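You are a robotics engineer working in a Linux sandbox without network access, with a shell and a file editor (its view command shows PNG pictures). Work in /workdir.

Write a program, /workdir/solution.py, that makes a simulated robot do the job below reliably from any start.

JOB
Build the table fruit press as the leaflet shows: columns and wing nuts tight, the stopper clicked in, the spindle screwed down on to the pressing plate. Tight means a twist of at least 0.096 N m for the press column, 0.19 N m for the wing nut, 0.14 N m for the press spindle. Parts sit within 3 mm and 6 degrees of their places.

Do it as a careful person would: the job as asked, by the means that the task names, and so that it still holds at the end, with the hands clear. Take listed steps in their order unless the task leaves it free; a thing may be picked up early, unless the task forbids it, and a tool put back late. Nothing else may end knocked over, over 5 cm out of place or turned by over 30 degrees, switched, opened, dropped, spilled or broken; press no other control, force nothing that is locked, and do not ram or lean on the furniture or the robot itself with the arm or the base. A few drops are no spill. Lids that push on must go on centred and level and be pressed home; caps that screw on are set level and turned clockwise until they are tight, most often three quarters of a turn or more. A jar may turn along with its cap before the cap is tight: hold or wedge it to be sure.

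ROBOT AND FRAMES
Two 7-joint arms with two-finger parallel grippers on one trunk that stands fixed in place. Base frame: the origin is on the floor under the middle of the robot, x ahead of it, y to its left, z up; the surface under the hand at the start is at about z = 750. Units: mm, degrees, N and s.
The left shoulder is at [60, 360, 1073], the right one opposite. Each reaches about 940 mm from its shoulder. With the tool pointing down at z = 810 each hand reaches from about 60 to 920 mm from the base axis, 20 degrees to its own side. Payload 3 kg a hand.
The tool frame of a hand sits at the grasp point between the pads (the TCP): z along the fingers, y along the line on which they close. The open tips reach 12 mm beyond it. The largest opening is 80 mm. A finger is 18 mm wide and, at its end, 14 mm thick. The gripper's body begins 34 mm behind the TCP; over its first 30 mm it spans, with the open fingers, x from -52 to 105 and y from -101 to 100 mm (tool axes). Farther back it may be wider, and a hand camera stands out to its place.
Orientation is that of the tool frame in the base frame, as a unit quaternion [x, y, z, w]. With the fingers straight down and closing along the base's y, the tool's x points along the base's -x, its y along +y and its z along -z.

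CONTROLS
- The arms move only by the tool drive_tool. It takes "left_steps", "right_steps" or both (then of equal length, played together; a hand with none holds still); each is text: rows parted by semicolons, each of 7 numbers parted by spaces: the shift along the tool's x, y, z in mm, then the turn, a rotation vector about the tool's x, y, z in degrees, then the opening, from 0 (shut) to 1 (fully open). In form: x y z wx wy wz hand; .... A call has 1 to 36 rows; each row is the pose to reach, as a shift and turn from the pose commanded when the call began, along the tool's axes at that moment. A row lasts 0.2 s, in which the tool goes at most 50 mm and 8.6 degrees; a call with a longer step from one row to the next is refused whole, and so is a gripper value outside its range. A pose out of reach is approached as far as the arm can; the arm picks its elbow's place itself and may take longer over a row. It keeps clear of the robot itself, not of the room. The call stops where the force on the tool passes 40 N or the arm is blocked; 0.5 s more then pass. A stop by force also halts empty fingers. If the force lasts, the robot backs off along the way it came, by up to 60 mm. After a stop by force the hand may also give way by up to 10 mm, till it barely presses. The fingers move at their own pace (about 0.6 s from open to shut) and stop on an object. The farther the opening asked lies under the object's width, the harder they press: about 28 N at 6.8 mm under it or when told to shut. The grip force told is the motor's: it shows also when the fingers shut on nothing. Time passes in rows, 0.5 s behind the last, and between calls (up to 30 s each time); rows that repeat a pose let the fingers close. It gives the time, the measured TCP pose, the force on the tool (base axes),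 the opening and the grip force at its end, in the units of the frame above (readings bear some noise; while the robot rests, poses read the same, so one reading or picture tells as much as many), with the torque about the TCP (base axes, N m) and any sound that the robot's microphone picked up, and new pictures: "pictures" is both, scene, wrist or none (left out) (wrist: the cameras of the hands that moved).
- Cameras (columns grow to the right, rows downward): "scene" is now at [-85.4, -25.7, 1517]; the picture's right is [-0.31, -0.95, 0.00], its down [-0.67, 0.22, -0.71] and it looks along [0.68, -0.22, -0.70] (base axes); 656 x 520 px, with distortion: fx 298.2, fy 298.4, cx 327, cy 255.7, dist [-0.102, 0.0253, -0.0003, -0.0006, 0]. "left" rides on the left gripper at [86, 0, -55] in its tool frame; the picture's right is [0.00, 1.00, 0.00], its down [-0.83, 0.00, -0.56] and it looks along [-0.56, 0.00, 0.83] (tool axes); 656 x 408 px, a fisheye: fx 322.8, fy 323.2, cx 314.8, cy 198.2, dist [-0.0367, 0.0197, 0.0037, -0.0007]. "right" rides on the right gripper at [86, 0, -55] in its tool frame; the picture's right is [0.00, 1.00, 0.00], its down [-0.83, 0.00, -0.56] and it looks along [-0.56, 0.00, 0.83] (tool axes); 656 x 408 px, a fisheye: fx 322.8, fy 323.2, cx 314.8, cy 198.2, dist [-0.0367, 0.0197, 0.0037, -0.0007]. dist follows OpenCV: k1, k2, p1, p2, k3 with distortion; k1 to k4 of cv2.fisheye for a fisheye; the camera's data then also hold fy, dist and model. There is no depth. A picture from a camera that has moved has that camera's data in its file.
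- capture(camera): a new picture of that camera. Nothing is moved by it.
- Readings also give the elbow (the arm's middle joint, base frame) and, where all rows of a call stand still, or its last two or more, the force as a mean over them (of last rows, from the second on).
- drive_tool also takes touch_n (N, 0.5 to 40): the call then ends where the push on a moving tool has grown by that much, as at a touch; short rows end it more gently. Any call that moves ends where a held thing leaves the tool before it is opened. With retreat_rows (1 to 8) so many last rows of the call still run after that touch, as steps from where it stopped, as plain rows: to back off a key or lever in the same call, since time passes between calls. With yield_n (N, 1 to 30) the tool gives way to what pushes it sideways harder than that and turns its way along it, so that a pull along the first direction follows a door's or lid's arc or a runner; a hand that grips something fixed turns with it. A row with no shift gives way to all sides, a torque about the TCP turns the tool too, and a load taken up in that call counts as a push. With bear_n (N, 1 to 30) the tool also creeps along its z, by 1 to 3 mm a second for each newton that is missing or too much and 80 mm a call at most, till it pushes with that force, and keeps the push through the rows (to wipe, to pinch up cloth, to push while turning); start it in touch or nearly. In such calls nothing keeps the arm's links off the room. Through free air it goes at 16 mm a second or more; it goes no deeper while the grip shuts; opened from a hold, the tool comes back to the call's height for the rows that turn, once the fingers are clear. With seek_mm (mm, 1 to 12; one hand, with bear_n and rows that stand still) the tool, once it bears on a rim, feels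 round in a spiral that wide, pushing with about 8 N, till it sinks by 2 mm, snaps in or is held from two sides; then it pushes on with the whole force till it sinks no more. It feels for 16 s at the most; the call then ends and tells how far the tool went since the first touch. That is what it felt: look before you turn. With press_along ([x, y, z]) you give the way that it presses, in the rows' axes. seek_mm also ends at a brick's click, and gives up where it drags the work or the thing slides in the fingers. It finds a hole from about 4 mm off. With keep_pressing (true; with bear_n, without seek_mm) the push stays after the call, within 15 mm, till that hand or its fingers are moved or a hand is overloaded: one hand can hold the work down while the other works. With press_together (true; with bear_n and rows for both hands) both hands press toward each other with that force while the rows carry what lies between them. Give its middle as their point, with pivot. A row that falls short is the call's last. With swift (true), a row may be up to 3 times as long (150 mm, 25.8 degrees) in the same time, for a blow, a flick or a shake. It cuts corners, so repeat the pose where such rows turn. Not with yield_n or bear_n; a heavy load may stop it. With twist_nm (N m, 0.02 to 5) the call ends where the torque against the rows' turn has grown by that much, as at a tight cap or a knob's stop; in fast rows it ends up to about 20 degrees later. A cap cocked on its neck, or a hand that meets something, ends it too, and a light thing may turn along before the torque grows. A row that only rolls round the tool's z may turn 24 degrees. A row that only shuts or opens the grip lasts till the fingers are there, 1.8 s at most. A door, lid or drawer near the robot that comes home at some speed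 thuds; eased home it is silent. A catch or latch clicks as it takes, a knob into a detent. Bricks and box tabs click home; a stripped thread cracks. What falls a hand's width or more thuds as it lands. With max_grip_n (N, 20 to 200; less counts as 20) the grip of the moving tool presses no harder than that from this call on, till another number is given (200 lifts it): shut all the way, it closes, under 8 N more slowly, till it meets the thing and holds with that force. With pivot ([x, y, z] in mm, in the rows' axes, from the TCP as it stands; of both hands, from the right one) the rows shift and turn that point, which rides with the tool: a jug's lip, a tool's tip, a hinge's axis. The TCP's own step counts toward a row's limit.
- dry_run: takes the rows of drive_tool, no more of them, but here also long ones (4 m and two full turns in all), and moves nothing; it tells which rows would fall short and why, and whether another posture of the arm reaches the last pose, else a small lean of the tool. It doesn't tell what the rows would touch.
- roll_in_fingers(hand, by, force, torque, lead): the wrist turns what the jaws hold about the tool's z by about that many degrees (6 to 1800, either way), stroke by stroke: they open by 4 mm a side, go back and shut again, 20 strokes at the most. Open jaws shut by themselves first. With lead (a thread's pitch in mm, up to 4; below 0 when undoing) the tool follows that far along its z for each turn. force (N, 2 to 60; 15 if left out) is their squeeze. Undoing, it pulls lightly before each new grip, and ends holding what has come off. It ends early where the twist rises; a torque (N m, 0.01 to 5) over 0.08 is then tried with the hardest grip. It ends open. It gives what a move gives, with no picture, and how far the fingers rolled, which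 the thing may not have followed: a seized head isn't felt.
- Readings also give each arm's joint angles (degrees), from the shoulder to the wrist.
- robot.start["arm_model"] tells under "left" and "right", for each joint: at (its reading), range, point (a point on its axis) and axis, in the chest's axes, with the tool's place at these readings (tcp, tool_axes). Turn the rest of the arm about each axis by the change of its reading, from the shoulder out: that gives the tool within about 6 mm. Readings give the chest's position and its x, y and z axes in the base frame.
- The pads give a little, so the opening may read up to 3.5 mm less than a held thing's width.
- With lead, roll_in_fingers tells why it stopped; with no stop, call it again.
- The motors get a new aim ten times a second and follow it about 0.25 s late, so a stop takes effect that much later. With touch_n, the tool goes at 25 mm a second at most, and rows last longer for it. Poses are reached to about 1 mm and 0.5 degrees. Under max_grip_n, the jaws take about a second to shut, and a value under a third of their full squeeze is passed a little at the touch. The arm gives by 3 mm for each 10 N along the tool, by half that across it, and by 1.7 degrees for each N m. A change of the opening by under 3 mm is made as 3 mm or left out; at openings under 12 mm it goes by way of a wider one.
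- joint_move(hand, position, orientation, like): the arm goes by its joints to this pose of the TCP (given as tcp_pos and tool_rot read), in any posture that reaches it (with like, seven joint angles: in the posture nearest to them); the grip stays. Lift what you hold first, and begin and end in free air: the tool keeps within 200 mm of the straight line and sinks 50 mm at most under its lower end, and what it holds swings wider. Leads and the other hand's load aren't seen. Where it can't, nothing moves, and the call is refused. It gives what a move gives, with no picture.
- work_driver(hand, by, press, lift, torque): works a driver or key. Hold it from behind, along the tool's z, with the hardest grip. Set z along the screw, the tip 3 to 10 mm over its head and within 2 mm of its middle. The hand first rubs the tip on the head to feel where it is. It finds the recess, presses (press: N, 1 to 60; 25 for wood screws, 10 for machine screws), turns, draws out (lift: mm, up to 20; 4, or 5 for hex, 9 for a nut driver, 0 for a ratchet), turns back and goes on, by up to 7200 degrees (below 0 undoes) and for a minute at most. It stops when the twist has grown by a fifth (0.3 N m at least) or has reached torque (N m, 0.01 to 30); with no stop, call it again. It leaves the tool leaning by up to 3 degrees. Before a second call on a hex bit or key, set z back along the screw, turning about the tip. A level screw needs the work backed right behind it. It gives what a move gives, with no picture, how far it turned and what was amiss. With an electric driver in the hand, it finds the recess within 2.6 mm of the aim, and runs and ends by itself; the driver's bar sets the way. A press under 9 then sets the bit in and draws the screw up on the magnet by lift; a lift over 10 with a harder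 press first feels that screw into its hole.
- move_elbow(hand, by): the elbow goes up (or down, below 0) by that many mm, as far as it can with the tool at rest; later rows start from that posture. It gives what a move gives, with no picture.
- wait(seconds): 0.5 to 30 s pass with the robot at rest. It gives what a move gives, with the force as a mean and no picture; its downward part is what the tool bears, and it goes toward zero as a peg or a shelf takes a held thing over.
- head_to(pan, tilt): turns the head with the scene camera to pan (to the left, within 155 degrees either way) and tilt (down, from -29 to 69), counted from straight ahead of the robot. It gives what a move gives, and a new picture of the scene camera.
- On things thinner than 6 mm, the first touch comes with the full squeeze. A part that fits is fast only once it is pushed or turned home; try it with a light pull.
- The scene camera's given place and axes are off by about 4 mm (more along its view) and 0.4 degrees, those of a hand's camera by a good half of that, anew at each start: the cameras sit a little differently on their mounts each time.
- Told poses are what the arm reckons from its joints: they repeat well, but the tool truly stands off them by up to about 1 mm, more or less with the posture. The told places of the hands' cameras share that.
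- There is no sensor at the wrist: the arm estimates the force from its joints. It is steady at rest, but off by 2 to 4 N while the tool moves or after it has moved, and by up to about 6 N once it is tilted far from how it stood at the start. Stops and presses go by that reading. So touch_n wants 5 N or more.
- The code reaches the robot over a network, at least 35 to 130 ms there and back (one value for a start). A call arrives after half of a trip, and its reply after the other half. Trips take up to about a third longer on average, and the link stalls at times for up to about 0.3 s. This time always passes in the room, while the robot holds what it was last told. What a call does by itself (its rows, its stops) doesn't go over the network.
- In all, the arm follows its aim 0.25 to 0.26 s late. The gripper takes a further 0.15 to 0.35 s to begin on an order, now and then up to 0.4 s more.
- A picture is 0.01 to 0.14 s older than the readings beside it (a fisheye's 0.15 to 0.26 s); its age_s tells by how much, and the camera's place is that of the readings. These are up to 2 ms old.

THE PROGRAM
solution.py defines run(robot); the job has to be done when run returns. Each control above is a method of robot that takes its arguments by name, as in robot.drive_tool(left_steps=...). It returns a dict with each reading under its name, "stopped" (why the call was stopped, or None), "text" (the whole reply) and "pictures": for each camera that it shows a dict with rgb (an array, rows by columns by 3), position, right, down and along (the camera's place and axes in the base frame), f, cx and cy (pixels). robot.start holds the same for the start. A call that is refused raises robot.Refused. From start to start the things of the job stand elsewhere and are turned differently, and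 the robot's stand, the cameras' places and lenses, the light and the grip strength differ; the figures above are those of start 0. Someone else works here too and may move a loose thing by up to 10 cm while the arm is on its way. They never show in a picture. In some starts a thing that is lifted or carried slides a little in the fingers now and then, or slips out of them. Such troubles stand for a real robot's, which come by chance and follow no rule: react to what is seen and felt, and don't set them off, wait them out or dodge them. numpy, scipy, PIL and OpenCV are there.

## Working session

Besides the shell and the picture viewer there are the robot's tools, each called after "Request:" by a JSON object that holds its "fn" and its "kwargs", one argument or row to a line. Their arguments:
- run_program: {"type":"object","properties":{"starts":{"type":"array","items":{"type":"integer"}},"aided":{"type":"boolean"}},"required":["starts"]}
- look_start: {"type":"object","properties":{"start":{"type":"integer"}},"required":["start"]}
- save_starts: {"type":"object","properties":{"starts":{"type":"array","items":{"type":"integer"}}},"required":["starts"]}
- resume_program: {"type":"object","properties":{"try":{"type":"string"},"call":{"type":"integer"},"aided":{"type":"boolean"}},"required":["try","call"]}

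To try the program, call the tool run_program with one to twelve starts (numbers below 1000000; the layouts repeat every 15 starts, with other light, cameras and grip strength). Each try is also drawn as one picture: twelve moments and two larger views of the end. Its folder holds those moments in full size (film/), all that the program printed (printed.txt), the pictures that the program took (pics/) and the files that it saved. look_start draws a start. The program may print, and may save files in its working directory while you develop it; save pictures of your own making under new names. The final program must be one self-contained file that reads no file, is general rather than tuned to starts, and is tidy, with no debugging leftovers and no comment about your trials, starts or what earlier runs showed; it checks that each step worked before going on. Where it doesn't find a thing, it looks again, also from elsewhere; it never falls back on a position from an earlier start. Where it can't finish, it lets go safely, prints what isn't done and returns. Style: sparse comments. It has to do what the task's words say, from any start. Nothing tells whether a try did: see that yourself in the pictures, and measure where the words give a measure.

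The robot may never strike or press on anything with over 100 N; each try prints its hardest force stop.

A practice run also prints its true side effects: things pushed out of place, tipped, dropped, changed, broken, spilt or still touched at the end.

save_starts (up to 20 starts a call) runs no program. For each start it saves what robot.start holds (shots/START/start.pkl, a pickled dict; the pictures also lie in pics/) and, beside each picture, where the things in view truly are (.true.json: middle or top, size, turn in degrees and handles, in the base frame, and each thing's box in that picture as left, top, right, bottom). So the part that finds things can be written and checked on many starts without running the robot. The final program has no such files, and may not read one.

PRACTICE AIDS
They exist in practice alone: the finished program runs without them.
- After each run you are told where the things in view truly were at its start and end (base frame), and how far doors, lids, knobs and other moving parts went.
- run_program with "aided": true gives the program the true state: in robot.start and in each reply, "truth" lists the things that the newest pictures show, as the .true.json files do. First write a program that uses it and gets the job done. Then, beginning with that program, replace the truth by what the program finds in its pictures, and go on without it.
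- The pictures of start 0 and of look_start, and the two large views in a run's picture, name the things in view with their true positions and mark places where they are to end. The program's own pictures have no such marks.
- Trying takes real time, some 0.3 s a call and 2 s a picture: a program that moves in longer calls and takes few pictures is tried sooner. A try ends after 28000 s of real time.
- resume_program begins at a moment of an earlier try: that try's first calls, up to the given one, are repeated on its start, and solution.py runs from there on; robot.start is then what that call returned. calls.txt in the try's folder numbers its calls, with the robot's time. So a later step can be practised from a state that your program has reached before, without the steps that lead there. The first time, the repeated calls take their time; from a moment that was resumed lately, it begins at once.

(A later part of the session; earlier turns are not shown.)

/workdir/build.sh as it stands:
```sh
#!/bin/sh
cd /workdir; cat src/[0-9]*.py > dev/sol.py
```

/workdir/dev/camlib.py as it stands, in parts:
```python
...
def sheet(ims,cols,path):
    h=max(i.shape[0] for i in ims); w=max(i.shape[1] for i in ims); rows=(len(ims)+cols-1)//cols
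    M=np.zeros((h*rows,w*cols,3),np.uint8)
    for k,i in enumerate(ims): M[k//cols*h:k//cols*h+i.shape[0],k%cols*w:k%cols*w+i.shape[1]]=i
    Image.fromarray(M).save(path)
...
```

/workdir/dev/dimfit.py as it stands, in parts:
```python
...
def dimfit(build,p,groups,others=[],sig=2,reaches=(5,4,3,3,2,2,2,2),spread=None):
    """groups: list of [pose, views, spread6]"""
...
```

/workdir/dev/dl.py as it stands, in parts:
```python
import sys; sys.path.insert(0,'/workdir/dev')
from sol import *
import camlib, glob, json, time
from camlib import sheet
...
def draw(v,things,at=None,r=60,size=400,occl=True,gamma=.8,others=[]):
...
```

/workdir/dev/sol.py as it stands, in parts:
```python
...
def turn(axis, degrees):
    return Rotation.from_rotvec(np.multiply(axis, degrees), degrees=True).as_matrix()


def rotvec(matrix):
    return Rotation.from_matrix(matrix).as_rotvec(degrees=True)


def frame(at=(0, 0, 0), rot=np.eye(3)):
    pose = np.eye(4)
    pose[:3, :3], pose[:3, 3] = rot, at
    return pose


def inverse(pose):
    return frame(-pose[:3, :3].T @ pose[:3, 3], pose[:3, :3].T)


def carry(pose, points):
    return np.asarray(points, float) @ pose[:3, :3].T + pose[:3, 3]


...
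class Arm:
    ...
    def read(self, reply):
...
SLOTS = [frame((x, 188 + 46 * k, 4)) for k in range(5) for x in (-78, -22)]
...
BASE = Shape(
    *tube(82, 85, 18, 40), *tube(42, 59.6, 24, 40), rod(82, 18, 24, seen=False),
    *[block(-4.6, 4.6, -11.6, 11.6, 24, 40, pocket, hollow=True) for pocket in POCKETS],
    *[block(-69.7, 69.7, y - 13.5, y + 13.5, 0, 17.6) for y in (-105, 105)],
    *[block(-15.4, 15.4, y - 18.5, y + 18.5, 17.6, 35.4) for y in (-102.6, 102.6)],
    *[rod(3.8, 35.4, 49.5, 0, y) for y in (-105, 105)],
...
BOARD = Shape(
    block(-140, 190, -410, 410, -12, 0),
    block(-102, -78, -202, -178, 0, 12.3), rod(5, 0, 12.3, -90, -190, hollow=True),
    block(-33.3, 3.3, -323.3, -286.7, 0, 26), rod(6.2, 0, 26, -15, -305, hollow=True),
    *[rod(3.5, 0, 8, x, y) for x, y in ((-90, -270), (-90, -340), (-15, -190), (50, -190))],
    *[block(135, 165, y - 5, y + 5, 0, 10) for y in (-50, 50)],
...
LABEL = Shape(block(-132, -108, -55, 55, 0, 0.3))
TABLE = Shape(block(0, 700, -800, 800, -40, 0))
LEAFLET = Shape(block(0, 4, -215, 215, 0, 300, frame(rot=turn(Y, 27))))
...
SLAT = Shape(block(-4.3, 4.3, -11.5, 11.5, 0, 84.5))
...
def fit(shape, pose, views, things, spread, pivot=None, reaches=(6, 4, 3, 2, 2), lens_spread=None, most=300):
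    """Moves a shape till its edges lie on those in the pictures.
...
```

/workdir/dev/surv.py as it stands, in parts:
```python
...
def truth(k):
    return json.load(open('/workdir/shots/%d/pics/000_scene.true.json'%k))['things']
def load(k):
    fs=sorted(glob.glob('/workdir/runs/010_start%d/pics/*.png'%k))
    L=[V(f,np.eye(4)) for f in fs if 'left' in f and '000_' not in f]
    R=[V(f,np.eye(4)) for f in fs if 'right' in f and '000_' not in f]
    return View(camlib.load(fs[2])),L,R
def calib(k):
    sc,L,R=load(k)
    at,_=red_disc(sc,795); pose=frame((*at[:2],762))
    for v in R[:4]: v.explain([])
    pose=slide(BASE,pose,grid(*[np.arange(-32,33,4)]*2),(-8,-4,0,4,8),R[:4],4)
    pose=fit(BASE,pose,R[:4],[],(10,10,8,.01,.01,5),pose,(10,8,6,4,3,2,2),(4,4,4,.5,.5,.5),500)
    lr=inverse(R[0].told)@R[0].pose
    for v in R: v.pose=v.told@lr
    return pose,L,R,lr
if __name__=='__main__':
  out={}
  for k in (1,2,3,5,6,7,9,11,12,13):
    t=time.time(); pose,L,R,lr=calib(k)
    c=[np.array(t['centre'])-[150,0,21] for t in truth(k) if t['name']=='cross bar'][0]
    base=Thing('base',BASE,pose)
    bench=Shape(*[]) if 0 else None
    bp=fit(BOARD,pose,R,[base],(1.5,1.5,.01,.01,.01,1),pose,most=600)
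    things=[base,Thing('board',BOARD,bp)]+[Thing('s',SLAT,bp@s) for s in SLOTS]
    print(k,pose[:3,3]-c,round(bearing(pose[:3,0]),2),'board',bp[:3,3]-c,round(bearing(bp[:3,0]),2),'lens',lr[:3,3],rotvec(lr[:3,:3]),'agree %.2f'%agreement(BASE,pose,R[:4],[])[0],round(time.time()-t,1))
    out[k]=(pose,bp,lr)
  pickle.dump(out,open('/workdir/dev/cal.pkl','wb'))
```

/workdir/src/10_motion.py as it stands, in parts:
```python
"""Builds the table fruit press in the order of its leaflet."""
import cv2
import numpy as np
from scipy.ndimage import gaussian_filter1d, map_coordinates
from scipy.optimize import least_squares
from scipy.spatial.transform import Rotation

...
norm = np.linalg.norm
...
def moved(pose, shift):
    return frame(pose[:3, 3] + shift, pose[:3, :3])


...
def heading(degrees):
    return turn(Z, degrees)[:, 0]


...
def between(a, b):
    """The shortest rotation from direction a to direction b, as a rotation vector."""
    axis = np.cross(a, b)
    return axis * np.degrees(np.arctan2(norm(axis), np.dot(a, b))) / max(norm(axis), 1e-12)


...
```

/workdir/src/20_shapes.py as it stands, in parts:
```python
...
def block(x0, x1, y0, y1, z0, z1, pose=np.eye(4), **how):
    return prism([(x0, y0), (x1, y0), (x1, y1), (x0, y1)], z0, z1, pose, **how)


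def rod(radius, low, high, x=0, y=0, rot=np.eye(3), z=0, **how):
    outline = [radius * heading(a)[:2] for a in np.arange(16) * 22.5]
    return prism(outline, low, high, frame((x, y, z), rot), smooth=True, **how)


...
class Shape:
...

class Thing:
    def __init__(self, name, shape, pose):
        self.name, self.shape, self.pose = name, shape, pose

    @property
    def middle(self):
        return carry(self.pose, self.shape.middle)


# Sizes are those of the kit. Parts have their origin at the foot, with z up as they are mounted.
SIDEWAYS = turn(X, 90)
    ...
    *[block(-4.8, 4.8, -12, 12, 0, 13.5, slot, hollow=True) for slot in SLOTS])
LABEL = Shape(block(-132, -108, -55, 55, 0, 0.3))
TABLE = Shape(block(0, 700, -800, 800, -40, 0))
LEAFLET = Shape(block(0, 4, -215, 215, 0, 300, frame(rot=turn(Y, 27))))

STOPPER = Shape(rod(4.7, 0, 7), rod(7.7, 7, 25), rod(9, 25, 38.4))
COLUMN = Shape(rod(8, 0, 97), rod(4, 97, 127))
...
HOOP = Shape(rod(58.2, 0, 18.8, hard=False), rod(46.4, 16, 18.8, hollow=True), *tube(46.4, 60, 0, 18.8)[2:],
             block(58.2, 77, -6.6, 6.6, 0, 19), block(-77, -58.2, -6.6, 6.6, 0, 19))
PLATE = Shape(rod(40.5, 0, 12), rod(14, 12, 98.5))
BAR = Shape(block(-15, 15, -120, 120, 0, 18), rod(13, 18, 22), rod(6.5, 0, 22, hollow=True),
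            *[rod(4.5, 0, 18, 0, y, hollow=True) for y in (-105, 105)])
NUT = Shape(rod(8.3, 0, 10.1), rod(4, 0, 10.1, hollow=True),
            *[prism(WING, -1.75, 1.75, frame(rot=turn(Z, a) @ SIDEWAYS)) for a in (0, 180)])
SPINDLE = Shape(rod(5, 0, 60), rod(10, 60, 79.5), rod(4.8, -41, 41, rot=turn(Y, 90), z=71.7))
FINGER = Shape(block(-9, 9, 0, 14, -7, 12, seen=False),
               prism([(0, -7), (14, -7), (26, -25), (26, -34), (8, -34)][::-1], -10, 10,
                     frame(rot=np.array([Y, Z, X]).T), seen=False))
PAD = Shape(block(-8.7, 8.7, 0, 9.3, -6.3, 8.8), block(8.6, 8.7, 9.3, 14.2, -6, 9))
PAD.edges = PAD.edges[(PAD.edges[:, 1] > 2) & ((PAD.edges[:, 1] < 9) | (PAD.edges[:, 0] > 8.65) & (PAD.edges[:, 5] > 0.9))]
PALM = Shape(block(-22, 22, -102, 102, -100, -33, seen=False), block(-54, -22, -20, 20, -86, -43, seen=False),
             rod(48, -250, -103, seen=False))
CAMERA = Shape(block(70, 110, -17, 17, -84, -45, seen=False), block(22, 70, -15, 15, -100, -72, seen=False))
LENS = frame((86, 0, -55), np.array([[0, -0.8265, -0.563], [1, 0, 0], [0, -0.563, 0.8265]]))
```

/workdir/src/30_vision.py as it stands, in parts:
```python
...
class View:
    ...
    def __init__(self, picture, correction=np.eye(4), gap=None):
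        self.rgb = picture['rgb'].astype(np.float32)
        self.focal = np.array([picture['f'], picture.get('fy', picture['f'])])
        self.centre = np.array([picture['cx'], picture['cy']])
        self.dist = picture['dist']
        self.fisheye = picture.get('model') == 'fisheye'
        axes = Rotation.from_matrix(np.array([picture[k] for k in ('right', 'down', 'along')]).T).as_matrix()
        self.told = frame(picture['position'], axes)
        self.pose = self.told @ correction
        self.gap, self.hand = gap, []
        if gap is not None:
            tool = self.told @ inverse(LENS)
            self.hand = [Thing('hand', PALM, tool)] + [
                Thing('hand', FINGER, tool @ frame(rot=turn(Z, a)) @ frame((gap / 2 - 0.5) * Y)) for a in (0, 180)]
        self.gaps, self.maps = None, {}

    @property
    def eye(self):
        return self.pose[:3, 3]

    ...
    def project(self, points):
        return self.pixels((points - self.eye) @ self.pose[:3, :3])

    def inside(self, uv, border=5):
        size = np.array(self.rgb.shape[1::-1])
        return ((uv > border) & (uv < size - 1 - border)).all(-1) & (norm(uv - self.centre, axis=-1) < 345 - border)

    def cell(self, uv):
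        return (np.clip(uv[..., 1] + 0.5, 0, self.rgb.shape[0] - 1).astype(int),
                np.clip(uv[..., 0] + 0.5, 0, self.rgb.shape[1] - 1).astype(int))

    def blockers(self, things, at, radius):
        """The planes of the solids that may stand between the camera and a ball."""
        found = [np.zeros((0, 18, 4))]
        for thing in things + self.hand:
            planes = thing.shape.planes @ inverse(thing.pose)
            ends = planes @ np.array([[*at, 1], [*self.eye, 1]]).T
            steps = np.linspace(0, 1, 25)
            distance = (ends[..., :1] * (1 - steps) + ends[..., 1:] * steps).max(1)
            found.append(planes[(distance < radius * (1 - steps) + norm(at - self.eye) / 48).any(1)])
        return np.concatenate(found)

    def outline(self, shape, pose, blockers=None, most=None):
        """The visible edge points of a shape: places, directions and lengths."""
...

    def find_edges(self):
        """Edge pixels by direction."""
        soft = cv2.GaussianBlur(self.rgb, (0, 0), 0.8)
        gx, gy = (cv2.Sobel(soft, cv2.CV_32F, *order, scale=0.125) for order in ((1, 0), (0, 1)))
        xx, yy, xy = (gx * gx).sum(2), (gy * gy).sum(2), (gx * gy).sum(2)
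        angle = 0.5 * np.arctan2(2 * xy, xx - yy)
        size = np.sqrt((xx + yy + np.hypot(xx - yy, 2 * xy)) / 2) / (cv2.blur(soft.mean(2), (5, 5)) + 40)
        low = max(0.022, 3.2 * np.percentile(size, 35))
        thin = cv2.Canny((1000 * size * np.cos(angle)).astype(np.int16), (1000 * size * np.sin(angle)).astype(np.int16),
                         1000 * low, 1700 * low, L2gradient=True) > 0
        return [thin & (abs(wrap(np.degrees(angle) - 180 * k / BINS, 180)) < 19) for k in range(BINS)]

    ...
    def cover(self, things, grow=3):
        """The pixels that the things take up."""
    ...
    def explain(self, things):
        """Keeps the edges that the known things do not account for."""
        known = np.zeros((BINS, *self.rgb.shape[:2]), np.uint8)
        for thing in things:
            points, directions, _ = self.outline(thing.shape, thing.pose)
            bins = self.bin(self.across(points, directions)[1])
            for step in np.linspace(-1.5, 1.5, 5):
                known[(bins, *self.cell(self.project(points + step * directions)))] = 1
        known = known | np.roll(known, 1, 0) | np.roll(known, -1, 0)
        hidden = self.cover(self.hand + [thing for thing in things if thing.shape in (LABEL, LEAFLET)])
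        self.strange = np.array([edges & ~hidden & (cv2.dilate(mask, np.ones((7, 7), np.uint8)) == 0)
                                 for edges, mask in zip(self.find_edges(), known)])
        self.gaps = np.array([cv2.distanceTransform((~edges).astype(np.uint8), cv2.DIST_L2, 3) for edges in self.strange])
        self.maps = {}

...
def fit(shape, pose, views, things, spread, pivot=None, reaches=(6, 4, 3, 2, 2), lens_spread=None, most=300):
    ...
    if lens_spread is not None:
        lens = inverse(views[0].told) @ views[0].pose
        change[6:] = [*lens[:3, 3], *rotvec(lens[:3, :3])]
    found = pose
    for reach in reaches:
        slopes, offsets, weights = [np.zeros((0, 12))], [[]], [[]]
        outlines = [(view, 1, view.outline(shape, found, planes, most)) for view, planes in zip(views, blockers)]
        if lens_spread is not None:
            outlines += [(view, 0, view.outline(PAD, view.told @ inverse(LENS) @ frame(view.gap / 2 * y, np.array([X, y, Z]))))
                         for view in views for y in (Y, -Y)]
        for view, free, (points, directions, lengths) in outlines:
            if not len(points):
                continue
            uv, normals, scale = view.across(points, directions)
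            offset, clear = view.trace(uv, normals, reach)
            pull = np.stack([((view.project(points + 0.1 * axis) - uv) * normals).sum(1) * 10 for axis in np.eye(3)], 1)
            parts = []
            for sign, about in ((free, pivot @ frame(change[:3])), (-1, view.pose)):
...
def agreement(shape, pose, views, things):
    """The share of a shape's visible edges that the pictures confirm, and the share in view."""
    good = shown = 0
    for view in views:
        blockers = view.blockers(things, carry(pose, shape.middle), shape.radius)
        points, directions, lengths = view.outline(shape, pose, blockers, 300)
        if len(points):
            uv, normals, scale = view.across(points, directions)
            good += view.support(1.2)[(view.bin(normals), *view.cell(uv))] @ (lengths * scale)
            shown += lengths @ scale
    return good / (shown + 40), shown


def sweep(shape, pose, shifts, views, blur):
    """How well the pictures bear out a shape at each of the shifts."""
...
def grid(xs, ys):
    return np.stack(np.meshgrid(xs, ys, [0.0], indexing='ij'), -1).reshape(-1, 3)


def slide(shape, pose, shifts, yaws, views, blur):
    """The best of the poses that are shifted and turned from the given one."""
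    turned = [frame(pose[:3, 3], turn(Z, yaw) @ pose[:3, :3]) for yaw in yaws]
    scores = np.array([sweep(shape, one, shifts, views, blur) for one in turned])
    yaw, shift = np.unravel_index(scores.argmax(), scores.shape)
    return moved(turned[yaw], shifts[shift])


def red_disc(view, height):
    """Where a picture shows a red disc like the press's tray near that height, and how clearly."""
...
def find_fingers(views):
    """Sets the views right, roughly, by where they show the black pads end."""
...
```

```bash
cd /workdir && python - <<'E'
s=open('dev/surv.py').read()
a=s.index('def calib(k)'); 
s=s[:a]+'''def calib(k):
    sc,L,R=load(k)
    at,_=red_disc(sc,795); pose=frame((*at[:2],762))
    vs=R[:4]; find_fingers(vs)
    for v in vs: v.explain([])
    pose=slide(BASE,pose,grid(*[np.arange(-32,33,4)]*2),(-8,-4,0,4,8),vs,4)
    pose=fit(BASE,pose,vs,[],(10,10,8,.01,.01,5),pose,(8,6,4),None,500)
    pose=fit(BASE,pose,vs,[],(10,10,8,.01,.01,5),pose,(4,3,3,2,2),(4,4,4,.5,.5,.5),500)
    lr=inverse(R[0].told)@R[0].pose
    for v in R: v.pose=v.told@lr
    base=Thing('base',BASE,pose)
    bp=fit(BOARD,pose,R,[base],(1.5,1.5,.01,.01,.01,1),pose,most=800)
    find_fingers(L)
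    fit(BOARD,bp,L,[base]+[Thing('s',SLAT,bp@s) for s in SLOTS],(.5,.5,.5,.01,.01,.1),bp,(6,4,3,2,2),(4,4,4,.5,.5,.5),800)
    return pose,bp,lr,inverse(L[0].told)@L[0].pose
def ready(k):
    pose,bp,lr,ll=pickle.load(open('/workdir/dev/cal.pkl','rb'))[k]
    sc,L,R=load(k)
    for v in R: v.pose=v.told@lr
    for v in L: v.pose=v.told@ll
    return sc,L,R,pose,bp
if __name__=='__main__':
  out={}
  for k in (1,2,3,5,6,7,9,11,12,13):
    out[k]=calib(k); print(k,out[k][3][:3,3],rotvec(out[k][3][:3,:3]))
  pickle.dump(out,open('/workdir/dev/cal.pkl','wb'))
'''
open('dev/surv.py','w').write(s)
E
python dev/surv.py; cat > dev/t9.py <<'E'
from surv import *
ims=[]
for k in (1,5,7):
    sc,L,R,pose,bp=ready(k)
    T=[Thing('b',BASE,pose),Thing('b',BOARD,bp),Thing('l',LABEL,bp),Thing('t',TABLE,bp@frame((-175,0,-12)))]
    vs=L+R
    for v in vs: v.explain(T[:2])
    p=slide(LEAFLET,bp@frame((260,0,-12)),grid(np.arange(-60,61,6),np.arange(-400,401,6)),np.arange(-20,21,2),vs,5)
    p=fit(LEAFLET,p,vs,T,(10,10,.1,.1,5,5),p,(10,8,6,4,3))
    print(k,carry(inverse(bp),p[:3,3]),rotvec(p[:3,:3]))
    T.append(Thing('l',LEAFLET,p))
    ims+=[draw(sc,T,occl=False,size=408)]+[draw(v,T,occl=False,size=408) for v in (L[2],R[6])]
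sheet(ims,3,'/workdir/v.png')
E
time python dev/t9.py
```

```text
1 [-0.35  0.76 -0.05] [ 0.12 -0.08 -0.  ]
2 [-0.2   1.11  2.03] [-0.19  0.25 -0.21]
3 [-0.34  1.7   1.1 ] [ 0.12  0.26 -0.06]
5 [ 1.77  0.43 -3.05] [-0.13  0.1  -0.04]
6 [-0.1   0.91  2.88] [-0.24  0.13  0.04]
7 [-0.54  0.15  2.91] [ 0.11 -0.04  0.2 ]
9 [-1.01  0.75 -5.21] [-0.1  -0.15 -0.08]
11 [0.85 0.53 1.22] [ 0.03 -0.01  0.08]
12 [1.42 2.35 0.11] [-0.08  0.22  0.17]
13 [ 0.93 -0.59  0.15] [ 0.02 -0.08  0.06]
1 [267.21 -39.17 -11.95] [ 0.15  0.54 10.51]
5 [273.05 105.49 -11.97] [ 0.27  1.94 -4.71]
7 [271.87  84.63 -12.  ] [0.03 2.03 7.43]
real	0m37.452s
user	0m37.172s
sys	0m1.035s
```

View /workdir/v.png

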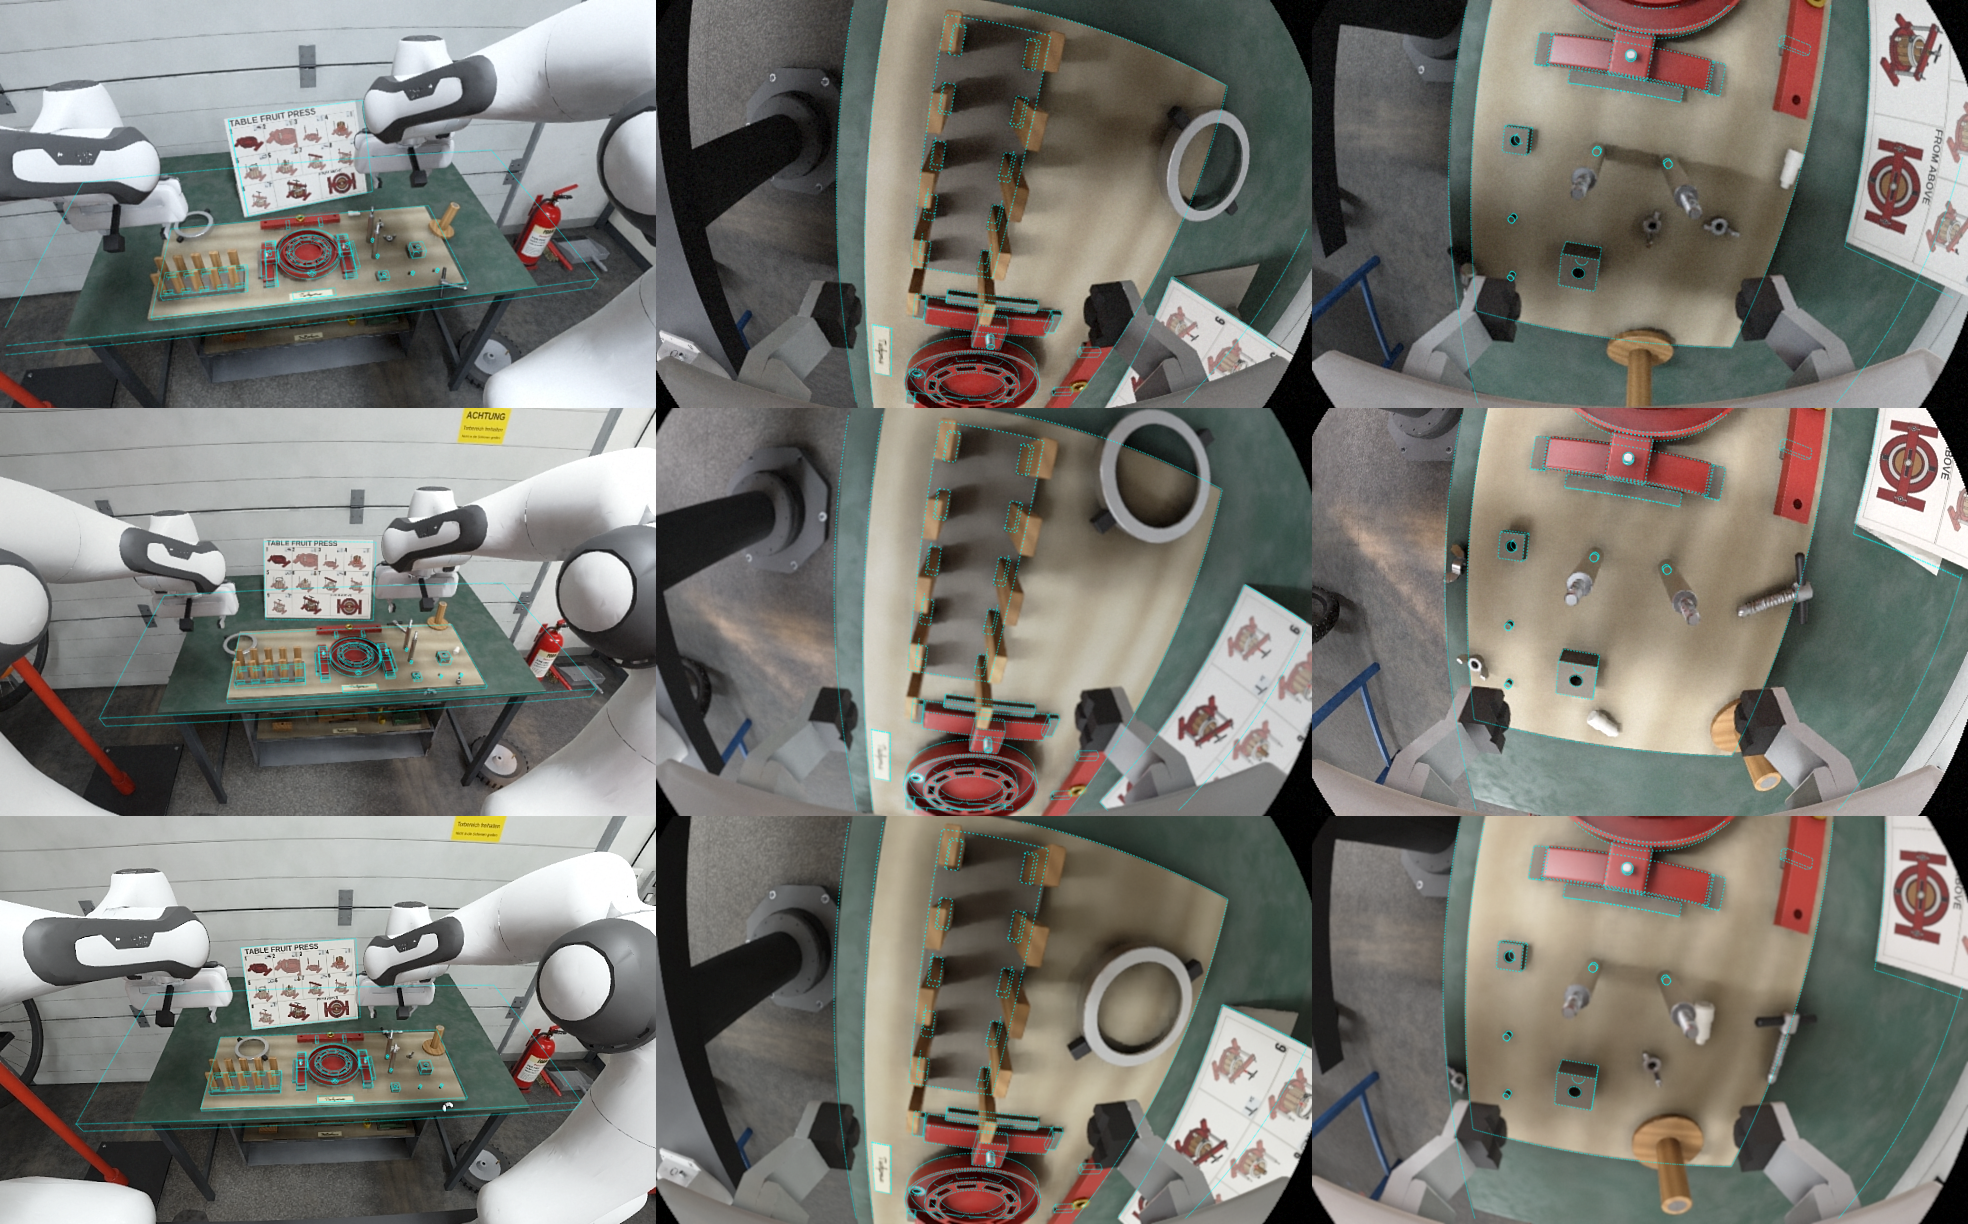

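```bash
cd /workdir && cat > dev/t9.py <<'E'
from surv import *
from dimfit import dimfit
G=[];Gt=[];Gl=[]
for k,lp,yaw in ((1,(267,-39),10.5),(5,(273,105),-4.7),(7,(272,84.6),7.4)):
    sc,L,R,pose,bp=ready(k)
    G.append([bp@frame((*lp,-12),turn(Z,yaw)),L+R+[sc],np.array([10,10,.01,.01,.01,3])])
    Gt.append([bp@frame((-175,0,-12)),L+R+[sc],np.array([10,30,.01,.01,.01,1])])
    Gl.append([bp,R[:4],np.array([.01]*6)])
S,P=dimfit(lambda w,l,a,z0:Shape(block(0,4,-w,w,z0,l,frame(rot=turn(Y,a)))),dict(w=220,l=305,a=29,z0=0),G,sig=10,reaches=(12,10,8,6,5,4,3,3))
dimfit(lambda w,d,t:Shape(block(0,d,-w,w,-t,0)),dict(w=630,d=750,t=30),Gt,sig=30,reaches=(20,14,10,8,6,5,4,3,3),others=[Thing('b',BOARD,bp)])
dimfit(lambda a,b,w:Shape(block(a,b,-w,w,0,.3)),dict(a=-132,b=-108,w=55),Gl,sig=5,reaches=(8,6,5,4,3,3))
E
python dev/t9.py
```

```text
w=210.04(0.03) l=300.88(0.36) a=28.74(0.10) z0=3.74(0.11)
[[-5.67  3.28 -0.    0.   -0.   -0.46]
 [-5.7   5.22  0.   -0.    0.   -0.57]
 [-6.44  4.14  0.   -0.    0.   -0.36]]
w=618.27(0.04) d=825.35(0.21) t=5.67(0.24)
[[ 0.66 -0.23 -0.    0.   -0.    0.02]
 [ 2.   -0.97 -0.   -0.01  0.   -0.06]
 [ 1.57 -1.13 -0.   -0.   -0.   -0.16]]
a=-133.13(0.03) b=-110.82(0.02) w=55.22(0.04)
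[[-0. -0.  0. -0. -0. -0.]
 [-0.  0.  0.  0. -0. -0.]
 [ 0.  0. -0. -0.  0. -0.]]
```

```bash
cd /workdir
python - <<'E'
s=open('src/20_shapes.py').read()
s=s.replace("LABEL = Shape(block(-132, -108, -55, 55, 0, 0.3))","LABEL = Shape(block(-133, -111, -55, 55, 0, 0.3))")
s=s.replace("TABLE = Shape(block(0, 700, -800, 800, -40, 0))","TABLE = Shape(block(0, 825, -618, 618, -5, 0))")
s=s.replace("LEAFLET = Shape(block(0, 4, -215, 215, 0, 300, frame(rot=turn(Y, 27))))","LEAFLET = Shape(block(0, 4, -210, 210, 3, 301, frame(rot=turn(Y, 29))))")
a=s.index("class Thing:"); b=s.index("# Sizes are those")
s=s[:a]+'''class Thing:
    def __init__(self, shape, pose):
        self.shape, self.pose = shape, pose

    @property
    def middle(self):
        return carry(self.pose, self.shape.middle)


'''+s[b:]
s=s.replace("""PALM = Shape(block(-22, 22, -102, 102, -100, -33, seen=False), block(-54, -22, -20, 20, -86, -43, seen=False),
             rod(48, -250, -103, seen=False))
CAMERA = Shape(block(70, 110, -17, 17, -84, -45, seen=False), block(22, 70, -15, 15, -100, -72, seen=False))
""","""PALM = Shape(block(-22, 22, -102, 102, -100, -33, seen=False), block(-54, -22, -20, 20, -86, -43, seen=False))
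CAMERA = Shape(block(70, 110, -17, 17, -84, -45, seen=False), block(22, 70, -15, 15, -100, -72, seen=False))
""")
open('src/20_shapes.py','w').write(s)
s=open('src/30_vision.py').read()
s=s.replace("""[Thing('hand', PALM, tool)] + [
                Thing('hand', FINGER, tool @ frame(rot=turn(Z, a)) @ frame((gap / 2 - 0.5) * Y)) for a in (0, 180)]""","""[Thing(PALM, tool)] + [Thing(FINGER, tool @ finger) for finger in fingers(gap - 1)]""")
s=s.replace("""view.outline(PAD, view.told @ inverse(LENS) @ frame(view.gap / 2 * y, np.array([X, y, Z]))))
                         for view in views for y in (Y, -Y)]""","""view.outline(PAD, view.told @ inverse(LENS) @ finger))
                         for view in views for finger in fingers(view.gap)]""")
open('src/30_vision.py','w').write(s)
s=open('src/20_shapes.py').read()
s+='''

def fingers(gap):
    return [frame(gap / 2 * y, np.array([X, y, Z])) for y in (Y, -Y)]
'''
open('src/20_shapes.py','w').write(s)
s=open('src/10_motion.py').read()
s=s.replace('import cv2\n','import copy\nimport functools\nimport itertools\n\nimport cv2\n').replace("from scipy.ndimage import gaussian_filter1d, map_coordinates\nfrom scipy.optimize import least_squares\n","from scipy.ndimage import gaussian_filter1d\n")
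open('src/10_motion.py','w').write(s)
s=open('dev/dl.py').read()
s=s.replace("from sol import *","from sol import *\nimport sol")
open('dev/dl.py','w').write(s)
s=open('dev/surv.py').read()
s=s.replace("Thing('base',","Thing(").replace("Thing('s',","Thing(")
open('dev/surv.py','w').write(s)
E
cat > src/35_world.py <<'E'


# ---------------------------------------------------------------- the things on the table

class Grip:
    """Where the middle of the pads meets a part. With no `axis` they may close from any side of it.

    A `rough` grip serves only to lay the part down elsewhere; a `coaxial` one lets the wrist screw it.
    """

    def __init__(self, point, axis, width, cost=0.0, rough=False, coaxial=False):
        self.point, self.axis, self.width = np.array(point, float), axis, width
        self.cost, self.rough, self.coaxial = cost, rough, coaxial


class Kind:
    """`rests` are the ways in which it can lie, each with the turn after which it looks the same."""

    def __init__(self, name, shape, rests, grips, least):
        self.name, self.shape, self.rests, self.grips, self.least = name, shape, rests, grips, least


class Part(Thing):
    def __init__(self, kind, pose=None):
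        super().__init__(kind.shape, pose)
        self.kind, self.name = kind, kind.name
        self.mounted = self.in_stand = False


LEVEL, FLIPPED = np.eye(3), turn(X, 180)
KINDS = {kind.name: kind for kind in (
    Kind('stopper', STOPPER, [(turn(X, 86), 360), (FLIPPED, 0)],
         [Grip((0, 0, 31.5), None, 17.5), Grip((0, 0, 34), None, 17.5, 0.4), Grip((0, 0, 36), None, 17.5, 1.2),
          Grip((0, 0, 13), None, 15.4, 1, rough=True), Grip((0, 0, 19.2), Z, 38.4, 2, rough=True)], 0.3),
    Kind('column', COLUMN, [(LEVEL, 0), (SIDEWAYS, 360)],
         [Grip((0, 0, 94), None, 15.7, coaxial=True), Grip((0, 0, 75), None, 15.7, rough=True)], 0.15),
    Kind('slat', SLAT, [(turn(Y, 90), 180), (SIDEWAYS, 180), (LEVEL, 180)],
         [Grip((0, 0, 78), X, 8.4), Grip((0, 0, 66), Y, 22.6, 1, rough=True),
          Grip((0, 0, 66), X, 8.4, 1, rough=True)], 0.3),
    Kind('hoop', HOOP, [(LEVEL, 180)],
         [Grip((x, 0, 13), Y, 13.6) for x in (-70, 70)]
         + [Grip(53 * heading(a) + 13 * Z, heading(a), 13, 2, rough=True) for a in (45, 90, 135, 225, 270, 315)], 0.3),
    Kind('plate', PLATE, [(LEVEL, 0), (turn(X, 107), 360)],
         [Grip((0, 0, 84), None, 27.8), Grip((0, 0, 90), None, 27.8, 0.5), Grip((0, 0, 55), None, 27.8, 1, rough=True)], 0.3),
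    Kind('bar', BAR, [(LEVEL, 180), (turn(Y, 90), 360)],
         [Grip((0, 0, 13), X, 30), Grip((0, 25, 9), Z, 18, 2, rough=True)]
         + [Grip((0, 0, 11), turn(Y, a) @ X, 30 + abs(a) / 4, abs(a) / 4, rough=True) for a in (-20, -14, -8, 8, 14, 20)], 0.3),
    Kind('nut', NUT, [(LEVEL, 180), (turn(X, 112), 360)],
         [Grip((0, 0, 10.7), Y, 16.1, coaxial=True), Grip((0, 0, 16), X, 38.4, 1, rough=True)]
         + [Grip((x, 0, 17), Y, 3.5, 3, rough=True) for x in (-17, 17)], 0.25),
    Kind('spindle', SPINDLE, [(turn(X, 86), 360)],
         [Grip((0, 0, 72), Y, 19.5, coaxial=True), Grip((0, 0, 44), None, 11.5, rough=True),
          Grip((0, 0, 38), None, 11.5, 0.7, rough=True), Grip((0, 0, 69.7), Z, 19.5, 3, rough=True)], 0.25))}


@functools.lru_cache(300)
def footprint(shape, pose_bytes):
    """The top of a shape at each millimetre, as pieces of a height map."""
    pose, patches = np.frombuffer(pose_bytes).reshape(4, 4), []
    for points, planes in zip(shape.pieces, shape.planes @ inverse(pose)):
        cells = carry(pose, points)[:, :2] - Relief.CORNER
        low = np.clip(cells.min(0) - 5, 0, Relief.SIZE).astype(int)
        high = np.clip(cells.max(0) + 6, 0, Relief.SIZE).astype(int)
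        x, y = (np.arange(low[k], high[k], dtype=np.float32) + Relief.CORNER[k] for k in (0, 1))
        top, bottom = np.inf, -np.inf
        for a, b, c, d in np.unique(planes, axis=0).tolist():
            level = -(a * x[:, None] + b * y + d) / (c if abs(c) > 1e-4 else 1e-4)
            top, bottom = (np.minimum(top, level), bottom) if c > -1e-4 else (top, np.maximum(bottom, level))
        patches.append((np.s_[low[0]:high[0], low[1]:high[1]], np.where(top >= bottom, top, 0)))
    return patches


class Relief:
    """A height map of things, which can be read with the things widened or narrowed."""
    CORNER, SIZE = (200, -1000), (1100, 2000)

    def __init__(self, things):
        self.maps = {0: np.zeros(self.SIZE, np.float32)}
        for thing in things:
            for cells, top in footprint(thing.shape, thing.pose.tobytes()):
                np.maximum(self.maps[0][cells], top, out=self.maps[0][cells])

    def height(self, points, widen=0):
        if widen not in self.maps:
            form = cv2.MORPH_ELLIPSE if abs(widen) < 10 else cv2.MORPH_RECT
            kernel = cv2.getStructuringElement(form, (2 * abs(widen) + 1,) * 2)
            self.maps[widen] = (cv2.dilate if widen > 0 else cv2.erode)(self.maps[0], kernel)
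        return self.maps[widen][tuple(np.clip(points[..., k] - self.CORNER[k] + 0.5, 0, self.SIZE[k] - 1).astype(int)
                                      for k in (0, 1))]

    def rise(self, points, widen=0):
        """How far the points have to rise to be clear."""
        return (self.height(points, widen) - points[..., 2]).max(-1)


def oddness(views, things, points):
    """How thickly unexplained edges lie about each point, in the views that show it."""
    levels = []
    for view in views:
        uv, distance = view.project(points), norm(points - view.eye, axis=1)
        shown = view.inside(uv, 12) & ~view.hidden[view.cell(uv)] & (distance < 480)
        dense = cv2.GaussianBlur(view.strange.any(0).astype(np.float32), (0, 0), 9)
        levels.append(np.where(shown, np.minimum(dense[view.cell(uv)], 0.1), np.nan))
    count = np.isfinite(levels).sum(0)
    return (np.nansum(np.sqrt(levels), 0) / (count + 0.5)) ** 2


def guesses(kind, at, views, ground, rests):
    """Likely poses of a part near a point, resting on the ground, the best first."""
    shape, found = kind.shape, []
    step = 1.2 + shape.radius / 17
    shifts = grid(*[step * np.arange(-7, 8)] * 2)
    around = np.array([heading(a) for a in range(0, 360, 30)])
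    levels = np.maximum(ground.height(at + 0.8 * shape.radius * around), at[2] - 14)
    slope = np.minimum(levels, at[2] + 14) @ around
    tilts = [np.eye(3)]
    if norm(slope) > 8:
        tilts += [turn(np.cross(slope, Z) / norm(slope), share * np.degrees(12 / shape.radius)) for share in (0.35, 0.7)]
    for (rest, period), tilt in itertools.product(rests, tilts):
        for yaw in range(0, max(period, 1), 12):
            rot = tilt @ turn(Z, yaw) @ rest
            pose = frame(at - rot @ shape.middle, rot)
            points = carry(pose, shape.points[::len(shape.points) // 80 + 1])
            rise = ground.rise(points + shifts[:, None], -3)
            scores = sweep(shape, moved(pose, np.median(rise) * Z), shifts + np.outer(rise - np.median(rise), Z),
                           views, 0.7 * step)
            best = scores.argmax()
            found.append((scores[best], moved(pose, shifts[best] + rise[best] * Z), len(tilts) > 1))
    return sorted(found, key=lambda guess: -guess[0])


def locate(kind, views, things, near=None, reach=1000, rests=None):
    """The pose in which the views best show a part that is not among the things, and how well they do."""
    ground = Relief([thing for thing in things if not isinstance(thing, Part)])
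    points = grid(np.arange(300, 1150, 5), np.arange(-950, 950, 5))
    points[:, 2] = ground.height(points, 6)
    points = points[(points[:, 2] > 0) & (Relief([t for t in things if t.shape is LEAFLET]).height(points) == 0)]
    if near is not None:
        points = points[norm((points - near)[:, :2], axis=1) < reach]
    for view in views:
        view.explain(things)
    heat = oddness(views, things, points + 8 * Z)
    shape, best = kind.shape, (0, None)
    for _ in range(10):
        if not len(heat) or heat.max() < 0.004 or best[0] > kind.least + 0.22:
            break
        at = points[heat.argmax()]
        for _ in range(3):
            close = norm((points - at)[:, :2], axis=1) < 1.2 * shape.radius
            at = heat[close] ** 2 @ points[close] / (heat[close] ** 2).sum()
        heat[heat.argmax()] = 0
        heat[norm((points - at)[:, :2], axis=1) < 8 + 0.6 * shape.radius] = 0
        at[2] = ground.height(at)
        sharp = sorted((view for view in views if view.shows(at + 8 * Z)), key=lambda view: norm(view.eye - at))[:5]
        for score, pose, uneven in guesses(kind, at, sharp, ground, rests or kind.rests)[:4]:
            if score > 0.4 * kind.least:
                tilt = 8 if uneven else 1
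                pose = fit(shape, pose, sharp, things, (4, 4, 3 if uneven else 1, tilt, tilt, 10), reaches=(7, 5, 4, 3, 2))
                best = max(best, (agreement(shape, pose, sharp, things), pose), key=lambda one: one[0])
    return best
E
python - <<'E'
s=open('/workdir/src/30_vision.py').read()
s=s.replace("hidden = self.cover(self.hand + [","self.hidden = self.cover(self.hand + [").replace("edges & ~hidden &","edges & ~self.hidden &")
s=s.replace("""        self.strange = np.array([edges & ~self.hidden & (cv2.dilate(mask, np.ones((7, 7), np.uint8)) == 0)
                                 for edges, mask in zip(self.find_edges(), known)])""","""        self.strange = np.array([edges & ~self.hidden & (cv2.dilate(mask, np.ones((5, 5), np.uint8)) == 0)
                                 for edges, mask in zip(self.edges, known)])""")
s=s.replace("    def find_edges(self):","    @functools.cached_property\n    def edges(self):")
s=s.replace("        self.gaps, self.maps = None, {}\n","        self.hidden = self.strange = self.gaps = self.maps = None\n")
s=s.replace("    def blockers(self, things","""    def shows(self, point):
        uv = self.project(point)
        return self.inside(uv, 12) and not self.hidden[self.cell(uv)]

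    def blockers(self, things""")
s=s.replace('''    """The share of a shape's visible edges that the pictures confirm, and the share in view."""''','''    """The share of a shape's visible edges that the pictures confirm."""''').replace("return good / (shown + 40), shown","return good / (shown + 40)")
open('/workdir/src/30_vision.py','w').write(s)
E
sh build.sh; cat > dev/t10.py <<'E'
from surv import *
def fixed(k):
    sc,L,R,pose,bp=ready(k)
    T=[Thing(BASE,pose),Thing(BOARD,bp),Thing(LABEL,bp),Thing(TABLE,bp@frame((-174,0,-12)))]
    sc.explain(T)
    p=slide(LEAFLET,bp@frame((265,0,-12)),grid(np.arange(-60,61,10),np.arange(-400,401,10)),np.arange(-24,25,3),[sc],8)
    p=fit(LEAFLET,p,[sc],T,(20,20,.1,.1,.1,5),p,(8,6,4,3))
    p=fit(LEAFLET,p,L+R,T,(10,10,.1,.1,.1,3),p,(10,8,6,4,3))
    T.append(Thing(LEAFLET,p))
    T+=[Part(KINDS['slat'],bp@s) for s in SLOTS]+[Part(KINDS['column'],bp@frame((x,-190,0))) for x in (-15,50)]+[Part(KINDS['bar'],bp@frame((150,0,10)))]
    return sc,L,R,T
if __name__=='__main__':
  ims=[]; out={}
  for k in map(int,sys.argv[1:]):
    sc,L,R,T=fixed(k); print(k,'leaflet',carry(inverse(T[1].pose),T[4].pose[:3,3]))
    for name,vs in (('hoop',L),('plate',R),('spindle',R),('stopper',R),('nut',R),('nut',R)):
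        t=time.time(); s,p=locate(KINDS[name],vs,T)
        if p is None: print(name,'none'); ims.append(np.zeros((10,10,3),np.uint8)); continue
        P=Part(KINDS[name],p); T.append(P)
        tr=[(np.array(x['centre'])-P.middle,x['tilt']) for x in truth(k) if name in x['name']]
        print('  ',name,'%.2f'%s,P.middle,'tilt %.0f'%norm(between(p[:3,2],Z)),tr,'%.1fs'%(time.time()-t))
        v=min((v for v in vs if v.shows(P.middle)),key=lambda v:norm(v.eye-P.middle))
        ims.append(draw(v,[P],P.middle,P.shape.radius*1.3,300,others=T))
    out[k]=[(t.name if isinstance(t,Part) else None,t.pose) for t in T]
    pickle.dump(out[k],open('/workdir/dev/world%d.pkl'%k,'wb'))
  sheet(ims,6,'/workdir/v.png')
E
time python dev/t10.py 1 2 3 5 6
```

```text
1 leaflet [262.25 -35.19 -12.03]
   hoop 0.50 [815.78 263.72 772.04] tilt 2 [(array([ 0.22, -0.72, -1.04]), 0)] 7.8s
   plate 0.57 [ 700.07 -491.78  805.89] tilt 14 [(array([-1.07, -0.22,  1.11]), 15)] 3.5s
   spindle 0.26 [ 482.08 -434.11  765.81] tilt 79 [] 7.5s
   stopper 0.19 [ 743.65 -300.42  775.5 ] tilt 180 [(array([58.35, 69.42, -5.5 ]), 85)] 3.2s
   nut 0.34 [ 677.39 -310.75  770.87] tilt 0 [] 5.2s
   nut 0.18 [ 474.38 -684.18  758.36] tilt 10 [] 5.6s
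2 leaflet [ 248.88 -119.41  -11.99]
   hoop 0.54 [789.01 271.97 769.59] tilt 8 [(array([ 0.99,  0.03, -0.59]), 9)] 1.5s
   plate 0.54 [ 644.39 -486.28  810.2 ] tilt 0 [(array([-1.39,  1.28,  0.8 ]), 0)] 4.8s
   spindle 0.30 [ 534.08 -264.25  769.32] tilt 85 [] 9.7s
   stopper 0.35 [ 726.45 -320.    770.74] tilt 86 [(array([-1.45,  2.  , -0.74]), 85)] 4.0s
   nut 0.38 [ 793.97 -283.32  772.33] tilt 0 [] 5.6s
   nut 0.37 [ 786.35 -431.5   771.46] tilt 0 [] 6.8s
3 leaflet [288.68  24.77 -11.98]
   hoop 0.54 [791.88 123.28 771.94] tilt 1 [(array([ 0.12, -0.28, -0.94]), 0)] 1.7s
   plate 0.49 [ 747.45 -505.12  809.59] tilt 0 [(array([-0.45,  0.12,  1.41]), 0)] 7.7s
   spindle 0.32 [ 730.02 -366.15  769.28] tilt 86 [] 7.5s
   stopper 0.31 [ 805.81 -317.24  769.96] tilt 86 [(array([ 0.19, -0.76,  0.04]), 85)] 3.5s
   nut 0.42 [ 508.62 -238.66  771.06] tilt 0 [] 5.8s
   nut 0.35 [ 557.9  -320.19  771.67] tilt 0 [] 5.7s
5 leaflet [268.37 110.7  -11.96]
   hoop 0.49 [826.39 233.8  771.35] tilt 1 [(array([ 0.61, -0.8 , -0.35]), 0)] 8.0s
   plate 0.51 [ 911.46 -511.18  809.89] tilt 0 [(array([-0.46, -0.82,  1.11]), 0)] 9.3s
   spindle 0.32 [ 890.65 -356.36  769.68] tilt 86 [] 8.2s
   stopper 0.34 [ 750.83 -529.46  770.04] tilt 86 [(array([ 0.17,  0.46, -0.04]), 85)] 4.9s
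   nut 0.35 [ 601.56 -481.44  769.65] tilt 1 [] 7.5s
   nut 0.28 [ 573.49 -378.82  757.38] tilt 95 [] 7.6s
6 leaflet [276.42 -25.37 -11.94]
   hoop 0.52 [781.23 283.32 770.15] tilt 8 [(array([ 0.77,  0.68, -1.15]), 9)] 8.4s
   plate 0.41 [ 799.28 -394.8   809.66] tilt 0 [(array([-1.28, -1.2 ,  1.34]), 0)] 9.1s
   spindle 0.38 [ 624.65 -524.19  765.3 ] tilt 76 [] 8.7s
   stopper 0.37 [ 766.72 -588.43  758.1 ] tilt 86 [(array([ 0.28, -0.57, -0.1 ]), 85)] 2.8s
   nut 0.37 [ 777.61 -264.41  771.73] tilt 0 [] 4.6s
   nut 0.35 [ 622.28 -264.89  770.81] tilt 0 [] 5.4s
real	3m8.623s
user	3m7.611s
sys	0m1.186s
```

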